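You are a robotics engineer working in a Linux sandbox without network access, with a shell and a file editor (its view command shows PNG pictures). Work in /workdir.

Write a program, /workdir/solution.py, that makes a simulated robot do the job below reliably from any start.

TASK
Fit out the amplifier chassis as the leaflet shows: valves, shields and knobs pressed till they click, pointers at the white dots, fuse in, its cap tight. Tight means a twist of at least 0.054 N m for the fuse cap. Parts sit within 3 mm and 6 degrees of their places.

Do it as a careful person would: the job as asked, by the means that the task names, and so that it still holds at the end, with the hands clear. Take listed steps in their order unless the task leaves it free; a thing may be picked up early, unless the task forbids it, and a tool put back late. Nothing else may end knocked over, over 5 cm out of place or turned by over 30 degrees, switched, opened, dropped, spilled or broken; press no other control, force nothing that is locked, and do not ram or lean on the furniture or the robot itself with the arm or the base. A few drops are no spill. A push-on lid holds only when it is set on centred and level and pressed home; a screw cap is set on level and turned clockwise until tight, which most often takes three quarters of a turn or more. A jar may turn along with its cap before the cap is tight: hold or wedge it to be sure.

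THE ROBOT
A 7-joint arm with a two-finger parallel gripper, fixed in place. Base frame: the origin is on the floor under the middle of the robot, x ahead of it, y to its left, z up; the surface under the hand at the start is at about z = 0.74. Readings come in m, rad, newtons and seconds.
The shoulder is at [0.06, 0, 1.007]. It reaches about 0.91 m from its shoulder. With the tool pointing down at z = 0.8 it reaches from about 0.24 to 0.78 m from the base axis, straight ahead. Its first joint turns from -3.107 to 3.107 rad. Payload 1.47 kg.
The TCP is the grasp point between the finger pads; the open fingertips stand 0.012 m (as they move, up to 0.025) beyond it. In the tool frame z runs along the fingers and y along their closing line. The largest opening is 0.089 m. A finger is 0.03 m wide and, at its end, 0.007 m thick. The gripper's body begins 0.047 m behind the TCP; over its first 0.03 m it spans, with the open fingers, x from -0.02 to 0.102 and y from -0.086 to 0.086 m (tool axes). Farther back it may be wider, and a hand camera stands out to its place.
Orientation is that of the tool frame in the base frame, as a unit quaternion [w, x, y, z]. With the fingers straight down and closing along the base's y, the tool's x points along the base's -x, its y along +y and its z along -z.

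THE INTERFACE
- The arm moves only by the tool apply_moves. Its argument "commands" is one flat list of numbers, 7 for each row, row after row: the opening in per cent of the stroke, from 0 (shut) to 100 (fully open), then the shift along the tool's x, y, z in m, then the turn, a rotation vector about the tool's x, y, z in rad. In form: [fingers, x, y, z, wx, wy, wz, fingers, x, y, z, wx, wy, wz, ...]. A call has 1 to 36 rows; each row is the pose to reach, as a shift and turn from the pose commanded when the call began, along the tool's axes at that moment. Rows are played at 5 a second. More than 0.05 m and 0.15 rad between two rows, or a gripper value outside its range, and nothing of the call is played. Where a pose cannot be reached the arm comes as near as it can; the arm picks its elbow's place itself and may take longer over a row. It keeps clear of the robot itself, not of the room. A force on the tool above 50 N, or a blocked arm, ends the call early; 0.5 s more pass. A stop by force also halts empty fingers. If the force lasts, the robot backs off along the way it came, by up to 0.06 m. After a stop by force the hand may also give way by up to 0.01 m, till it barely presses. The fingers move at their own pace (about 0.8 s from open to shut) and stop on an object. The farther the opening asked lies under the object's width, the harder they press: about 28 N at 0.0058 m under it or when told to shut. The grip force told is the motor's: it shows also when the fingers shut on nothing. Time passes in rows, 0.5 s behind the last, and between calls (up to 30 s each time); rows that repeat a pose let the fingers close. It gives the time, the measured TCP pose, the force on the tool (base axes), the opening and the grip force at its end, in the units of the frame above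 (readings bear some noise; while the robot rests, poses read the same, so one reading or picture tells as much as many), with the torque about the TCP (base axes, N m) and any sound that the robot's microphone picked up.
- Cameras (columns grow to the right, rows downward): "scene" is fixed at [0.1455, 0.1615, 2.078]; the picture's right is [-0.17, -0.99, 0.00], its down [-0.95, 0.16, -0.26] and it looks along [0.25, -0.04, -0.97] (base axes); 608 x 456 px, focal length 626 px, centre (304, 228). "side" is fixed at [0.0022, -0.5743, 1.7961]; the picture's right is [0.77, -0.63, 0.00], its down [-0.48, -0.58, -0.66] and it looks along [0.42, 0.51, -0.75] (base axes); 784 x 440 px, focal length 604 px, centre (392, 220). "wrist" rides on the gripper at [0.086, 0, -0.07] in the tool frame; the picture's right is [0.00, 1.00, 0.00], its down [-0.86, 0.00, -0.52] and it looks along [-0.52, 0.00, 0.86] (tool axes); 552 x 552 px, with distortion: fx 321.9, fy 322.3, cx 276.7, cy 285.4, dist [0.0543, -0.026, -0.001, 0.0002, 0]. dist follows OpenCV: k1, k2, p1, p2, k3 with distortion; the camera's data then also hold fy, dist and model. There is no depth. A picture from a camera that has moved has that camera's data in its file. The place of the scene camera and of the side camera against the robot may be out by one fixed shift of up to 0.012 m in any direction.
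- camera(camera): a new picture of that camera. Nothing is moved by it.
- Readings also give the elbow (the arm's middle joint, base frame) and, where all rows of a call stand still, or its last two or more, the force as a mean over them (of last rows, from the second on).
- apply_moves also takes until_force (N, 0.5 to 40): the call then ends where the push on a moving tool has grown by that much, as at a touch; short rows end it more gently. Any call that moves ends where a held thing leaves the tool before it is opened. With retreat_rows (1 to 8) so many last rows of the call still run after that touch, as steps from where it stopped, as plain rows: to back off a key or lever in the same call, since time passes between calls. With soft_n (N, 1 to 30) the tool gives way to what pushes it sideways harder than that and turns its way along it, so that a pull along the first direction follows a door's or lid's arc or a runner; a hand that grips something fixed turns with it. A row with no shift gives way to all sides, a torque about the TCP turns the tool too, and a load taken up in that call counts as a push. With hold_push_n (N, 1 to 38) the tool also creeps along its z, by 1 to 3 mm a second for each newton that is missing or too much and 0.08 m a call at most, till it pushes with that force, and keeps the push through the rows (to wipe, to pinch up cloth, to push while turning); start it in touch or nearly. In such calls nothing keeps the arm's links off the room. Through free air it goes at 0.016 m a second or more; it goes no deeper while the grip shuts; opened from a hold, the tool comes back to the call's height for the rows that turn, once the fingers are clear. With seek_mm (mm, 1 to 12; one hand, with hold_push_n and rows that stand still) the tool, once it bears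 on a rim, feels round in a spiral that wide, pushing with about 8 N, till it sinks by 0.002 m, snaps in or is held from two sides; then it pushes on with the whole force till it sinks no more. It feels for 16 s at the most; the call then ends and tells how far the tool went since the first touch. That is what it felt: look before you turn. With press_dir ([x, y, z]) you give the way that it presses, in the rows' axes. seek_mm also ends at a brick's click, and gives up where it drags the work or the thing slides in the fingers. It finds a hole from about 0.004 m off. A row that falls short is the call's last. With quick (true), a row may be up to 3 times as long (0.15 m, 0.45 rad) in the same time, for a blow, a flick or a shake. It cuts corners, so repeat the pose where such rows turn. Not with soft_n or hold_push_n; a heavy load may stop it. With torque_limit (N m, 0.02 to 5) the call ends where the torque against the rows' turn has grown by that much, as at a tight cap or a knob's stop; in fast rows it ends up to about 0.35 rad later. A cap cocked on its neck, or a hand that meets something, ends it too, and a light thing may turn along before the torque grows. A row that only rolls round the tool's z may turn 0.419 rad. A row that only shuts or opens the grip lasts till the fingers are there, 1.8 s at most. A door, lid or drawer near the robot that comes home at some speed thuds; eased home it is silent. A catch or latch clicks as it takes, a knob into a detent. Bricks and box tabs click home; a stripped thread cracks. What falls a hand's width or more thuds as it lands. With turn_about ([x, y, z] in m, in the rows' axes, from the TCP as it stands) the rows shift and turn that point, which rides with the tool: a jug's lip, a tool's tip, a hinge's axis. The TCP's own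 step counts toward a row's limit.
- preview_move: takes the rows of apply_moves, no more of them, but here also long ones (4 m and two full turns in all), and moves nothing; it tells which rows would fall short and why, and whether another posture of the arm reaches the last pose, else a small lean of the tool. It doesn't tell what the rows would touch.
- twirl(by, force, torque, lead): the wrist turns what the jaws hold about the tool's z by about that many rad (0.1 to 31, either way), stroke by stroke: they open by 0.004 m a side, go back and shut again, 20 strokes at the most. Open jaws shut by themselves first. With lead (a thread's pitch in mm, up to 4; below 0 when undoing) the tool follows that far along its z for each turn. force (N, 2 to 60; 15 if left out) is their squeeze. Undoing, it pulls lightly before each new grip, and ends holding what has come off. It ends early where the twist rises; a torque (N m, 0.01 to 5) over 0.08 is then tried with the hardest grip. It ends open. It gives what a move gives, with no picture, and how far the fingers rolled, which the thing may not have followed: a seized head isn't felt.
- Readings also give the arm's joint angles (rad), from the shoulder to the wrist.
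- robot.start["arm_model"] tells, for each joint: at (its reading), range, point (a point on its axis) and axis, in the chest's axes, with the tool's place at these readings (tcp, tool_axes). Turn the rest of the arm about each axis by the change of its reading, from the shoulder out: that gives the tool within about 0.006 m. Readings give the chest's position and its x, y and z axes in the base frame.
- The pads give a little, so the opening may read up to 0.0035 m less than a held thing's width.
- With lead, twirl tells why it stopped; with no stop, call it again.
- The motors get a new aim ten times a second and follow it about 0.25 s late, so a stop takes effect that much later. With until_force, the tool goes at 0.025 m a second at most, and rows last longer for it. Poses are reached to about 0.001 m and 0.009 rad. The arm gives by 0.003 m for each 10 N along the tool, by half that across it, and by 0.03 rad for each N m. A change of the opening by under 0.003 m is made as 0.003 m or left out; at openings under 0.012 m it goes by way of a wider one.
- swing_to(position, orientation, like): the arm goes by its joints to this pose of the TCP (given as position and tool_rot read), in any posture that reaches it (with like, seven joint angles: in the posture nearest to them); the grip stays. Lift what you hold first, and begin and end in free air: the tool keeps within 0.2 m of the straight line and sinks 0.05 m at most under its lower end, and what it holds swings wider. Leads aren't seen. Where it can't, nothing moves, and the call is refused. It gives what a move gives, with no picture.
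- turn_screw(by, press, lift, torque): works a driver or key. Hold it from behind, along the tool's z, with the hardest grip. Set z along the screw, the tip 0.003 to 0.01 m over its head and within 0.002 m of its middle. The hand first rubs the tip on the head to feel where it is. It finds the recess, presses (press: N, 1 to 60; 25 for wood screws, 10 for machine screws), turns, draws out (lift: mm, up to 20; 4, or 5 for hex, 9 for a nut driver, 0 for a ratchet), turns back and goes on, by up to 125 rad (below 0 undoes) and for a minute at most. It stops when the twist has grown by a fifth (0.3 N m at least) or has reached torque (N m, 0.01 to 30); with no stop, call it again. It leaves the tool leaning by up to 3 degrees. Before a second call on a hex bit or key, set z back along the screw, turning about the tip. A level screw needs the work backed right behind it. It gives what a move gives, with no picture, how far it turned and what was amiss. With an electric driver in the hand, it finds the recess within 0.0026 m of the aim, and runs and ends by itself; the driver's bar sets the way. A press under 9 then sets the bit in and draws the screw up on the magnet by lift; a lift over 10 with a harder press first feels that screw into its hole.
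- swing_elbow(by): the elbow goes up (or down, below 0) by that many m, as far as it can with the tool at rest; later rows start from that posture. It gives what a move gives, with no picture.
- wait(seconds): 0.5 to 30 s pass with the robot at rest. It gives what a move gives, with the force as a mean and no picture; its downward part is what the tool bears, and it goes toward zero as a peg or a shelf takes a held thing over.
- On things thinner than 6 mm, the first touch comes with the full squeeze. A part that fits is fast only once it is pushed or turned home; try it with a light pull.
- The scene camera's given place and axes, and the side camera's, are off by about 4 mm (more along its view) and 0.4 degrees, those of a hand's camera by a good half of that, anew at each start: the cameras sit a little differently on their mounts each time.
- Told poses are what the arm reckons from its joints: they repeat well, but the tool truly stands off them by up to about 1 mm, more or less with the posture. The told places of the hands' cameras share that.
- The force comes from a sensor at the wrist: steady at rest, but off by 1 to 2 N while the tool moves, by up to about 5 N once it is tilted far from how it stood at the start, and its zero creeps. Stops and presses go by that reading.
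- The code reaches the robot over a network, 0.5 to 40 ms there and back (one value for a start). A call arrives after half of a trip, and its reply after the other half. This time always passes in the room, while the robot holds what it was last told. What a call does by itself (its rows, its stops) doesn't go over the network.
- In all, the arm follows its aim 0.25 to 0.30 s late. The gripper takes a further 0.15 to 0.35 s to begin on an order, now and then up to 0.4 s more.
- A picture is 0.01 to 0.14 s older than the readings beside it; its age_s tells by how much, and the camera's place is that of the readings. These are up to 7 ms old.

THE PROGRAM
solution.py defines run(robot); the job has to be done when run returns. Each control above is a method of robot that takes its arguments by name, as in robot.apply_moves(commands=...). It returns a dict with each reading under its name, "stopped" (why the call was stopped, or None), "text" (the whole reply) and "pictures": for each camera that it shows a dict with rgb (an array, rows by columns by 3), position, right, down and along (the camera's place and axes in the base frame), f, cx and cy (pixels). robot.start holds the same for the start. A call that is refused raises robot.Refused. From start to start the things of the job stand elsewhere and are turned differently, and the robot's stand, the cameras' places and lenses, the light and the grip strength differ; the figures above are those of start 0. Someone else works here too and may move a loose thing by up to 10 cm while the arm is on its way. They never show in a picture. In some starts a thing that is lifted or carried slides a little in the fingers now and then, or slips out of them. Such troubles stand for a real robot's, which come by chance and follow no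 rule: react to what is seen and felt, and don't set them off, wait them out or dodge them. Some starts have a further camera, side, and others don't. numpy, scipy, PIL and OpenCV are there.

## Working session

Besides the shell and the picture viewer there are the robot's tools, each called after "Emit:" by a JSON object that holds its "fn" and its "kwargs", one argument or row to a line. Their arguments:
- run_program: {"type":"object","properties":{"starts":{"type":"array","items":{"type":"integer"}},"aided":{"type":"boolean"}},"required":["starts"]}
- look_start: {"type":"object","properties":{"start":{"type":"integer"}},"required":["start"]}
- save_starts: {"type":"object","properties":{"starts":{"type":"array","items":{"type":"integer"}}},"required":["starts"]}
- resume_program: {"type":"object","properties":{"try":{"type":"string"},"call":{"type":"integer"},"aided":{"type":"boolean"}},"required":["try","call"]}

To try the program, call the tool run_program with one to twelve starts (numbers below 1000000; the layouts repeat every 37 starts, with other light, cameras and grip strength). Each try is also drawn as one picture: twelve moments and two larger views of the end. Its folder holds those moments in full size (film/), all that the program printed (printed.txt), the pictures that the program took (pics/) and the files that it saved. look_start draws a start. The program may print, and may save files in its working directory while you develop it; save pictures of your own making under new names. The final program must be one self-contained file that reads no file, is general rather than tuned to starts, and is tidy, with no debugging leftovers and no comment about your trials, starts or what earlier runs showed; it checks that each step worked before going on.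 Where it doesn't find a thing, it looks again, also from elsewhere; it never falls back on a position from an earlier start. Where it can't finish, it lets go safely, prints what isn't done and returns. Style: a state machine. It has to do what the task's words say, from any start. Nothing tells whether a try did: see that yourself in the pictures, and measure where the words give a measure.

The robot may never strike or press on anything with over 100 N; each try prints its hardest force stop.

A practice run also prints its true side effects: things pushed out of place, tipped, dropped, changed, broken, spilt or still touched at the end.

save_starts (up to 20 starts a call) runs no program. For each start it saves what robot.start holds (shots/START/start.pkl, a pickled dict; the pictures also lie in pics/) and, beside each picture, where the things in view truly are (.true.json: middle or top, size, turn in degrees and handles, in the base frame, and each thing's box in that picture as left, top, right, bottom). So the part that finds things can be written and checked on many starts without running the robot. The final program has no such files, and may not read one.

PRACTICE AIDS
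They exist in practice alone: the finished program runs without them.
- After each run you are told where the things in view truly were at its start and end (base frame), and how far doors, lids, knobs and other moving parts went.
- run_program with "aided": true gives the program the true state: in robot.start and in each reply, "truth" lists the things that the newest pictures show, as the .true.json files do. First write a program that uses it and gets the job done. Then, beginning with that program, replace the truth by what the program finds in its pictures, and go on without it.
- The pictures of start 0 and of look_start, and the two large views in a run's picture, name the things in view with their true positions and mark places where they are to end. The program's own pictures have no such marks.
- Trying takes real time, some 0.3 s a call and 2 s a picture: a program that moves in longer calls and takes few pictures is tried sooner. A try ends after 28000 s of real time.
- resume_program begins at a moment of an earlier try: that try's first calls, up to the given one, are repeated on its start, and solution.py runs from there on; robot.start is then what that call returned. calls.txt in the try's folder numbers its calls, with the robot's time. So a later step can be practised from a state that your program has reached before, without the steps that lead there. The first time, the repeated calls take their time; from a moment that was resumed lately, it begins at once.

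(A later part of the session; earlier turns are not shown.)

```bash
cd /workdir; wc src/*; ls runs | tail -20
```

```text
  176   664  5501 src/a_base.py
  263  2026 14796 src/b_shapes.py
  210  1531 12193 src/c_vision.py
  239  1386 11742 src/d_world.py
  145   870  7943 src/e_arm.py
  115   649  5799 src/f_plan.py
  203  1514 11836 src/g_grip.py
  168   913  9359 src/h_eyes.py
  370  1846 17370 src/i_job.py
 1889 11399 96539 total
012_start24
013_start0
013_start6
014_start1
014_start13
014_start14
014_start20
014_start21
014_start24
014_start25
014_start26
014_start35
014_start9
015_start1
015_start14
015_start16
015_start19
015_start27
015_start31
015_start35
```

```bash
cd /workdir; cat src/a_base.py src/b_shapes.py
```

```text
"""Fits out the valve amplifier chassis as its leaflet shows.

The hand camera finds the furniture and the parts by matching their known shapes to the edges and
colours of several pictures. A state machine then takes the leaflet's steps in order: it fetches
each part, stands it up if it lies about, sets it in by touch, presses or screws it home and checks it.
"""
import collections
import contextlib
import functools
import itertools
from dataclasses import dataclass, replace
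from enum import Enum, IntEnum, auto

import cv2
import numpy as np
from scipy.spatial import cKDTree
from scipy.spatial.transform import Rotation


class Trouble(Exception):
    """A step did not go as planned."""


class Rearranged(Trouble):
    """The table has to be surveyed again."""


# ------------------------------------------------------------------------------------ geometry

MM = 0.001
X, Y, Z = np.eye(3)


def norm(v):
    return np.sqrt(dot(v, v))


def dot(a, b):
    return np.einsum('...i,...i', a, b)


def unit(v):
    return v / np.maximum(norm(v), 1e-9)[..., None]


def angle_between(a, b):
    return np.arccos(np.clip(dot(unit(a), unit(b)), -1, 1))


def wrap(angle):
    return (angle + np.pi) % (2 * np.pi) - np.pi


def ramp(x, zero, one):
    return np.clip((x - zero) / (one - zero), 0, 1)


def vec(x=0.0, y=0.0, z=0.0):
    return np.stack(np.broadcast_arrays(x, y, z), -1).astype(float)


def round_about(count):
    return np.arange(count) * 2 * np.pi / count


def combinations(*choices):
    """Every combination of the choices, as one flat array for each."""
    return [grid.ravel() for grid in np.meshgrid(*choices, indexing='ij')]


def pose(position=np.zeros(3), axes=np.eye(3)):
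    """A 4 x 4 transform. Like the helpers below, it also works on whole stacks."""
    position, axes = np.asarray(position), np.asarray(axes)
    result = np.zeros(np.broadcast_shapes(position.shape[:-1], axes.shape[:-2]) + (4, 4))
    result[..., :3, :3], result[..., :3, 3], result[..., 3, 3] = axes, position, 1
    return result


def shift(x=0.0, y=0.0, z=0.0):
    return pose(vec(x, y, z))


def turn(axis, angle=1.0):
    vector = np.asarray(angle, float)[..., None] * axis
    return pose(axes=Rotation.from_rotvec(vector.reshape(-1, 3)).as_matrix().reshape(vector.shape + (3,)))


def place_of(frame):
    return frame[..., :3, 3]


def axis_of(frame, index=2):
    return frame[..., :3, index]


def tilt_of(frame):
    return angle_between(axis_of(frame), Z)


def inverse(frame):
    back = np.swapaxes(frame[..., :3, :3], -1, -2)
    return pose(-(back @ place_of(frame)[..., None])[..., 0], back)


def rotate(frame, vectors):
    return vectors @ np.swapaxes(frame[..., :3, :3], -1, -2)


def transform(frame, points):
    return rotate(frame, points) + (place_of(frame) if np.ndim(points) == 1 else place_of(frame)[..., None, :])


def turn_between(start, end):
    """The rotation vector, in base axes, that takes one frame's axes to the other's."""
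    change = end[..., :3, :3] @ np.swapaxes(start[..., :3, :3], -1, -2)
    return Rotation.from_matrix(change.reshape(-1, 3, 3)).as_rotvec().reshape(change.shape[:-1])


def nudge(frame, step):
    """The frame shifted by step[:3] and turned about its own origin by step[3:], in base axes."""
    return pose(place_of(frame) + step[..., :3], (turn(step[..., 3:]) @ frame)[..., :3, :3])


def step_between(start, end):
    return np.concatenate([place_of(end) - place_of(start), turn_between(start, end)], -1)


def aligned(frame, direction):
    """The frame turned the shortest way till its z points in that direction."""
    swing = unit(np.cross(axis_of(frame), direction)) * angle_between(axis_of(frame), direction)[..., None]
    return nudge(frame, np.concatenate([0 * swing, swing], -1))


@dataclass
class Solid:
    """A box, or a cylinder about z, that blocks the view and the hand."""
    frame: np.ndarray
    half: np.ndarray
    cylinder: bool = False

    @classmethod
    def box(cls, x, y, z):
        span = np.array([x, y, z]) * MM
        return cls(pose(span.mean(1)), np.ptp(span, axis=1) / 2)

    @classmethod
    def post(cls, low, high, radius):
        return cls(shift(z=(low + high) / 2), vec(radius, radius, (high - low) / 2), True)

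    def at(self, frame):
        return Solid(frame @ self.frame, self.half, self.cylinder)

    def corners(self):
        return transform(self.frame, vec(*combinations(*[(-1, 1)] * 3)) * self.half)

    def distance(self, points):
        local = np.abs(transform(inverse(self.frame), points))
        gap = local - self.half
        if self.cylinder:
            gap = np.stack([norm(local[..., :2]) - self.half[0], gap[..., 2]], -1)
        return norm(np.maximum(gap, 0)) + np.minimum(gap.max(-1), 0)

    def depth(self, eye, rays):
        """How far each ray runs from the eye till it enters the solid."""
        back = inverse(self.frame)
        eye, rays = transform(back, eye), rotate(back, rays) + 1e-12
        walls = (-self.half - eye) / rays, (self.half - eye) / rays
        near, far = np.minimum(*walls).max(-1), np.maximum(*walls).min(-1)
        if self.cylinder:
            level = dot(rays[..., :2], rays[..., :2])
            middle = -dot(rays[..., :2], eye[:2]) / level
            chord = np.sqrt(np.maximum(middle ** 2 - (eye[:2] @ eye[:2] - self.half[0] ** 2) / level, 0))
            near, far = np.maximum(near, middle - chord), np.minimum(far, middle + chord)
        return np.where((near < far) & (near > 0), near, np.inf)


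# -------------------------------------------------------------------------------------- shapes
# Sizes in the tables of this section are millimetres.

DARK, PALE, WHITE, RED, CREAM, STEEL, BLUE, WOOD, GREY = range(9)


def spread(weights, count):
    """Indices of so many samples, laid out evenly by weight."""
    total = np.cumsum(weights)
    return np.searchsorted(total, (np.arange(count) + 0.5) / count * total[-1])


class Lathe:
    """A round thing, with the edges and colours that it shows from any side.

    profile: (height, radius) from the middle of the foot round to the middle of the top.
    rings: (height, radius, weight) of circles that show as edges inside its outline.
    zones: (from height, to height, tone, weight) of its colours.
    faint: the height below which the outline is too frayed to use.
    """

    sight = 0.95

    def __init__(self, profile, rings=(), zones=((0, 100, STEEL, 1),), faint=-1):
        self.profile = np.array(profile) * MM
        self.rings, self.zones, self.faint = rings, zones, faint * MM
        self.length, self.radius = self.profile.max(0)
        self.section = np.zeros((1000, 250), np.uint8)
        cv2.fillPoly(self.section, [np.int32(np.round(self.profile[:, ::-1] * 1e4) + (0, 5))], 1)
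        self.section = cv2.erode(self.section, np.ones((7, 7)))
        self.known = {}

    def hides(self, points, eye):
        ahead = points + unit(eye - points) * np.geomspace(MM, 60 * MM, 14)[:, None, None]
        rows = np.clip(ahead[..., 2] * 1e4 + 5.5, 0, 999).astype(int)
        return self.section[rows, np.minimum(norm(ahead[..., :2]) * 1e4 + 0.5, 249).astype(int)].any(0)

    def seen_from(self, eye, count):
        """Edge points, their tangents, colour spots and their tones for an eye in the x-z plane."""
        around = round_about(72)
        out, along = vec(np.cos(around), np.sin(around)), vec(-np.sin(around), np.cos(around))
        edges = [(out * r * MM + Z * h * MM, along, np.full(72, w * r * MM * around[1])) for h, r, w in self.rings]
        spots, faced = [], None
        for (h0, r0), (h1, r1) in itertools.pairwise(self.profile):
            size = np.hypot(h1 - h0, r1 - r0)
            rise, flare = (h1 - h0) / size, (r1 - r0) / size
            ring, normals = out * r0 + Z * h0, out * rise - Z * flare
            faces = dot(normals, eye - ring) > 0
            if faced is not None and h0 > self.faint:
                edges.append((ring, along, (faces != faced) * r0 * around[1]))
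            faced = faces
            steps = int(size / MM) + 1
            for run in (np.arange(steps) + 0.5) / steps * size:
                h, r = h0 + rise * run, r0 + flare * run
                graze = (r + flare * (eye[2] - h) / rise) / eye[0] if rise > 0 else 1
                if abs(graze) < 1 and h > self.faint:
                    side = vec(graze, np.sqrt(1 - graze ** 2) * np.array([-1, 1]))
                    edges.append((side * r + Z * h, side * flare + Z * rise, np.full(2, size / steps)))
                ring = out * r + Z * h
                area = np.maximum(dot(normals, unit(eye - ring)) - 0.15, 0) ** 2 * r * size / steps
                spots += [(ring, np.full(72, tone), area * weight + 1e-15)
                          for low, high, tone, weight in self.zones if low - 0.01 < h / MM < high + 0.01]
        points, tangents, weights = map(np.concatenate, zip(*edges))
        weights = weights * norm(np.cross(tangents, unit(eye - points))) * ~self.hides(points, eye)
        order = np.argsort(points[:, 1] > 0, kind='stable')
        chosen = order[spread(weights[order], count)]
        places, tones, areas = map(np.concatenate, zip(*spots))
        order = np.random.default_rng(0).permutation(len(places))[:1500]
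        order = order[np.argsort(places[order, 2], kind='stable')]
        shown = order[spread(areas[order] * (1e-6 + ~self.hides(places[order], eye)), count // 2)]
        return points[chosen], tangents[chosen], places[shown], tones[shown]

    def marks(self, frames, eye, count):
        """As seen_from, in the base frame, for a stack of poses."""
        axes = axis_of(frames)
        sight = eye - place_of(frames) - axes * self.length / 2
        side = unit(np.cross(axes, sight + 1e-7 * X))
        facing = pose(place_of(frames), np.stack([np.cross(side, axes), side, axes], -1)).astype(np.float32)
        slope, remove = angle_between(axes, sight) // 0.06, np.round(3 * np.log(np.clip(norm(sight), 0.07, 0.4)))
        keys, which = np.unique(slope + 1j * remove, return_inverse=True)
        for key in keys:
            if (key, count) not in self.known:
                angle = (key.real + 0.5) * 0.06
                place = vec(abs(np.sin(angle)), 0, np.cos(angle)) * np.exp(key.imag / 3) + Z * self.length / 2
                self.known[key, count] = self.seen_from(place, count)
        points, tangents, spots, tones = (np.float32(column)[which]
                                          for column in zip(*(self.known[key, count] for key in keys)))
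        return transform(facing, points), rotate(facing, tangents), transform(facing, spots), tones.astype(int)


class Fixture:
    """A piece of furniture: straight edges, coloured patches, round fittings and solids."""

    sight = 1.4

    def __init__(self, name, outlines, patches, solids, fittings=()):
        self.name, self.fittings = name, fittings
        self.solids = solids + [Solid.post(0, lathe.length, lathe.radius).at(pose(place)) for lathe, place in fittings]
        lines = [np.linspace(a, b, int(norm(b - a) / 0.008) + 4)[1:-1]
                 for outline in outlines for a, b in itertools.pairwise(np.array(outline) * MM)]
        self.points = np.concatenate(lines)
        self.tangents = np.concatenate([0 * line + unit(line[-1] - line[0]) for line in lines])
        self.spots = np.concatenate([spots for _, spots in patches]) * MM
        self.tones = np.concatenate([np.full(len(spots), tone) for tone, spots in patches])

    def marks(self, frames, eye, count):
        local_eye = transform(inverse(frames[0]), eye)
        rounds = [lathe.marks(pose(place)[None], local_eye, count // 2) for lathe, place in self.fittings]
        points = np.concatenate([self.points] + [marks[0][0] for marks in rounds])
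        tangents = np.concatenate([self.tangents] + [marks[1][0] for marks in rounds])
        return transform(frames, points), rotate(frames, tangents), transform(frames, self.spots), self.tones


def rectangle(x, y, z):
    return [(-x, -y, z), (x, -y, z), (x, y, z), (-x, y, z), (-x, -y, z)]


def lattice(xs, ys, z):
    return vec(*combinations(xs, ys), z)


def border(x, y, z):
    steps = np.linspace(-0.8, 0.8, 4)
    return np.concatenate([lattice((-x, x), steps * y, z), lattice(steps * x, (-y, y), z)])


def on_leaflet(points):
    return transform(LEAFLET_FACE, np.array(points) * MM) / MM


def socket(inner, outer, height):
    return Lathe([(0, 0), (0, outer), (height, outer), (height, inner), (1, inner), (1, 0)],
                 rings=[(height, outer, 0.7), (height, inner, 1)])


def block(name, height):
    return Fixture(name, [rectangle(70, 100, height)],
                   [(WOOD, border(60, 94, height)), (WOOD, lattice([0], (-50, -20, 20, 50), height)),
                    (GREY, border(86, 116, 0)), (CREAM, lattice((-25, -8, 8, 25), [-84], height))],
                   [Solid.box((-70, 70), (-100, 100), (0, height))])


@dataclass(eq=False)
class Kind:
    """A sort of part.

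    bulk: the cylinders (from, to, radius) that it fills; the last is the one to grip.
    rest: the tilt (degrees) and the height of its middle when it lies on its side.
    par: how well its shape usually matches its pictures.
    hold: the height above its foot at which the fingertips are best put.
    mouth: (height, radius) of the dark opening by which alone its ends can be told apart.
    """
    name: str
    shape: Lathe
    bulk: list
    rest: tuple
    par: float
    hold: float
    stands: bool = True
    mouth: tuple = None

    def __post_init__(self):
        self.length, self.radius = self.shape.length, self.shape.radius
        self.solids = [Solid.post(*cylinder) for cylinder in np.array(self.bulk) * MM]


def knob(name, tone):
    shape = Lathe([(8, 0), (8, 3), (0, 3), (0, 13.2), (2.3, 13.2), (5, 10.1), (20, 9.1), (20, 0)],
                  [(20, 9.1, 0.7), (0, 13.2, 0.7), (0, 3, 1.5), (5, 10.2, 0.2)], [(0, 20, tone, 1)])
    return Kind(name, shape, [(0, 5, 12.5), (5, 20, 9.7)], (101, 11.3), par=0.6, hold=7)


SMALL_VALVE = Kind('small valve', Lathe(
    [(0, 0), (0, 6), (7, 6), (7, 9.5), (9, 10.6), (45.5, 10.6), (49.5, 9.4), (52.5, 6.3), (54, 2), (56.5, 1), (57, 0)],
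    [(10.5, 10.7, 1), (16.8, 10.7, 2), (45, 10.7, 0.3)], [(11.5, 16, PALE, 2), (21, 54, DARK, 1)], faint=7.5),
    [(0, 7, 6), (47, 57, 8), (7, 47, 10.5)], (90, 10.6), par=0.55, hold=26, stands=False)
BLACK_VALVE = Kind('black valve', Lathe(
    [(0, 0), (0, 9.5), (12, 9.5), (12, 16), (31, 16), (31, 14.7), (77, 14.7), (83.5, 13), (88.8, 8.4), (91, 3), (91, 0)],
    [(31, 16, 0.5), (78, 14.7, 0.3)], [(12, 31, DARK, 1.5), (40, 91, DARK, 1)], faint=11.5),
    [(0, 12, 9.5), (12, 31, 16), (80, 91, 11), (31, 80, 14.2)], (92, 15), par=0.68, hold=55, stands=False)
BROWN_VALVE = Kind('brown valve', Lathe(
    [(0, 0), (0, 9.5), (12, 9.5), (12, 15.8), (29.5, 15.8), (33, 15.3), (48.5, 18.3), (58.5, 18.2), (68, 11.8),
     (74, 11.5), (81, 8.7), (85, 3), (85, 0)],
    [(29.5, 15.8, 0.5), (70, 11.8, 0.3)], [(12, 29, RED, 4), (42, 85, DARK, 1)], faint=11.5),
    [(0, 12, 9.5), (12, 40, 16), (64, 85, 12), (40, 64, 17.8)], (88, 17.5), par=0.4, hold=42, stands=False)
SHIELD = Kind('shield', Lathe(
    [(0, 0), (0, 13.3), (10, 13.3), (11, 14), (62, 14), (62, 5.8), (61.9, 5.8), (61.9, 0)],
    [(62, 14, 0.7), (62, 5.8, 2), (0, 12.8, 1), (10.5, 13.8, 0.5)], [(20, 61.8, STEEL, 1), (62, 62, STEEL, 0.7)]),
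    [(0, 10, 13.5), (10, 62, 14)], (90, 14), par=0.55, hold=32, mouth=(62, 5.8))
RED_KNOB, CREAM_KNOB = knob('red knob', RED), knob('cream knob', CREAM)
FUSE = Kind('fuse', Lathe(
    [(0, 0), (0, 3.1), (32, 3.1), (32, 0)],
    [(32, 3.1, 1), (26, 3.1, 0.5), (17.5, 3.1, 1), (6, 3.1, 0.5), (0, 3.1, 1)],
    [(0, 0, STEEL, 1), (14.5, 16.5, RED, 1), (32, 32, STEEL, 1)]),
    [(0, 32, 3.2)], (90, 3.2), par=0.4, hold=21, stands=False)
CAP = Kind('fuse cap', Lathe(
    [(8, 0), (8, 7), (0, 7), (0, 10.2), (1.5, 10.7), (22, 10.7), (23, 10.2), (23, 0)],
    [(23, 10.3, 0.3), (0, 7, 0.7)], [(0, 22.5, DARK, 1), (22.5, 23, DARK, 0.3)]),
    [(0, 23, 10.8)], (89, 10.8), par=0.78, hold=10, mouth=(0, 7))
VALVES, KNOBS = (SMALL_VALVE, BLACK_VALVE, BROWN_VALVE), (RED_KNOB, CREAM_KNOB)

# Heights of a part's foot over the plate: clear of its seat, entered, lowest while held, and home.
# hop: the step with which to feel for the seat. slant: the degrees by which the hand may lean as it does so.
Descent = collections.namedtuple('Descent', 'clear entered lowest home hop slant')
DESCENTS = {SMALL_VALVE: Descent(13, 11, 4, 1, 3, 60), BROWN_VALVE: Descent(17, 15, 8, 1, 3, 60),
            BLACK_VALVE: Descent(17, 15, 8, 1, 3, 60), SHIELD: Descent(63, 4.5, 1, 0, 1, 15),
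            RED_KNOB: Descent(18, 9, 4, 2, 1.8, 15), CREAM_KNOB: Descent(18, 9, 4, 2, 1.8, 15),
            FUSE: Descent(14, 3.5, -4, -10, 1.5, 45), CAP: Descent(26, 7.7, 3, 3, 1.1, 15)}

PLATE = 55
SEATS = {name: vec(x, y, PLATE) * MM for name, (x, y) in {
    'V1': (-122, -6), 'V2': (-61, -6), 'V3': (0, -6), 'V4': (63, -2), 'V5': (126, -2), 'V6': (0, 60),
    'VOLUME': (-122, -64), 'TONE': (-61, -64), 'FUSE': (126, -64)}.items()}
LEAFLET_STEPS = [(SMALL_VALVE, 'V1'), (SMALL_VALVE, 'V2'), (SMALL_VALVE, 'V3'), (SHIELD, 'V1'), (SHIELD, 'V2'),
                 (BROWN_VALVE, 'V6'), (BLACK_VALVE, 'V4'), (BLACK_VALVE, 'V5'), (RED_KNOB, 'VOLUME'),
                 (CREAM_KNOB, 'TONE'), (FUSE, 'FUSE'), (CAP, 'FUSE')]
SOCKETS = {'V1': socket(6.9, 11.3, 7.2), 'V3': socket(6.8, 12.2, 6.7), 'V4': socket(10, 17.6, 12.3),
           'VOLUME': socket(0.1, 3, 14), 'FUSE': socket(3.1, 7.1, 8.7)}
SOCKETS.update(V2=SOCKETS['V1'], V5=SOCKETS['V4'], V6=SOCKETS['V4'], TONE=SOCKETS['VOLUME'])
WHITE_DOT = Lathe([(0, 0), (0, 3.1), (0.01, 3.1), (0.01, 0)], [(0, 3.1, 9)])
CHASSIS = Fixture(
    'chassis', [rectangle(159, 94, PLATE)],
    [(BLUE, lattice((-148, -92, -30, 30, 95, 148), (-80, -42), PLATE)),
     (BLUE, lattice((-35, 35), (15, 50, 85), PLATE)), (BLUE, lattice((-148, -92, 152), [0], PLATE)),
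     (WHITE, np.array([SEATS[name] / MM + (x, 0, 9) for name in ('V3', 'V4', 'V5', 'V6') for x in (-9, 9)])),
     (DARK, lattice((-128, -103, -78, 80, 104, 128), [62], 105)), (GREY, border(190, 125, 0)[::2])],
    [Solid.box((-160, 160), (-95, 95), (0, PLATE)), Solid.box((-143, -62), (37, 88), (PLATE, 113)),
     Solid.box((66, 142), (37, 88), (PLATE, 105)), Solid.box((64, 76), (-70, -58), (PLATE, 63))],
    [(SOCKETS[name], SEATS[name]) for name in SEATS]
    + [(WHITE_DOT, vec(x, -44.1, PLATE) * MM) for x in (-120, -60)])
VALVE_BLOCK, FITTINGS_BLOCK = block('valve block', 22), block('fittings block', 16)
LEAFLET_FACE = shift(y=-0.0965) @ turn(X, np.radians(60))
LEAFLET = Fixture(
    'leaflet',
    [on_leaflet(np.add(rectangle(210, 152, 0), (0, 153, 0))), on_leaflet(np.add(rectangle(57, 34, 0), (100, 46, 0)))],
    [(BLUE, on_leaflet(np.concatenate([lattice((60, 100, 140), (25, 58), 0), lattice((-125, -95, -70), [35], 0),
                                       lattice((-170, -135), [210], 0)]))),
     (WHITE, on_leaflet(np.concatenate([lattice((-185, -20, 20, 182), (20, 65), 0), lattice((110, 185), [292], 0)])))],
    [Solid.box((-210, 210), (0, 306), (-6, 0)).at(LEAFLET_FACE), Solid.box((-210, 210), (55, 97), (0, 265)),
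     Solid.box((-210, 210), (0, 55), (0, 165)), Solid.box((-210, 210), (-50, 0), (0, 78))])

OPEN = 0.0888
LENS = shift(0.0856, 0, -0.0697) @ turn(Y, -0.543) @ turn(Z, np.pi / 2)


def fingertip(width):
    """How far the fingertips stand beyond the TCP; they swing forward as the jaws shut."""
    return np.sqrt(0.055 ** 2 - (width / 2 - 0.009) ** 2) - 0.030


def hand_solids(width):
    """The gripper and its camera in the tool frame."""
    h, t = width / 2 / MM, fingertip(width) / MM
    solids = [Solid.box((-26, 26), (-52, 52), (-70, -47)), Solid.box((-38, 38), (-52, 52), (-150, -70)),
              Solid.box((-58, -30), (-17, 17), (-125, -88)), Solid.box((72, 108), (-14, 14), (-125, -70)),
              Solid.box((38, 72), (-14, 14), (-150, -100))]
    for side in (-1, 1):
        solids += [Solid.box((-x, x), (side * y0, side * y1), z) for x, y0, y1, z in (
            (15.5, h, h + 7, (t - 11, t)), (15.5, h, h + 13, (t - 42, t - 11)), (15.5, h, h + 21, (t - 60, t - 42)),
            (8, h + 13, h + 34, (t - 70, t - 48)), (8, h + 20, 56 + 0.7 * h, (-90, -40)))]
    return solids
```

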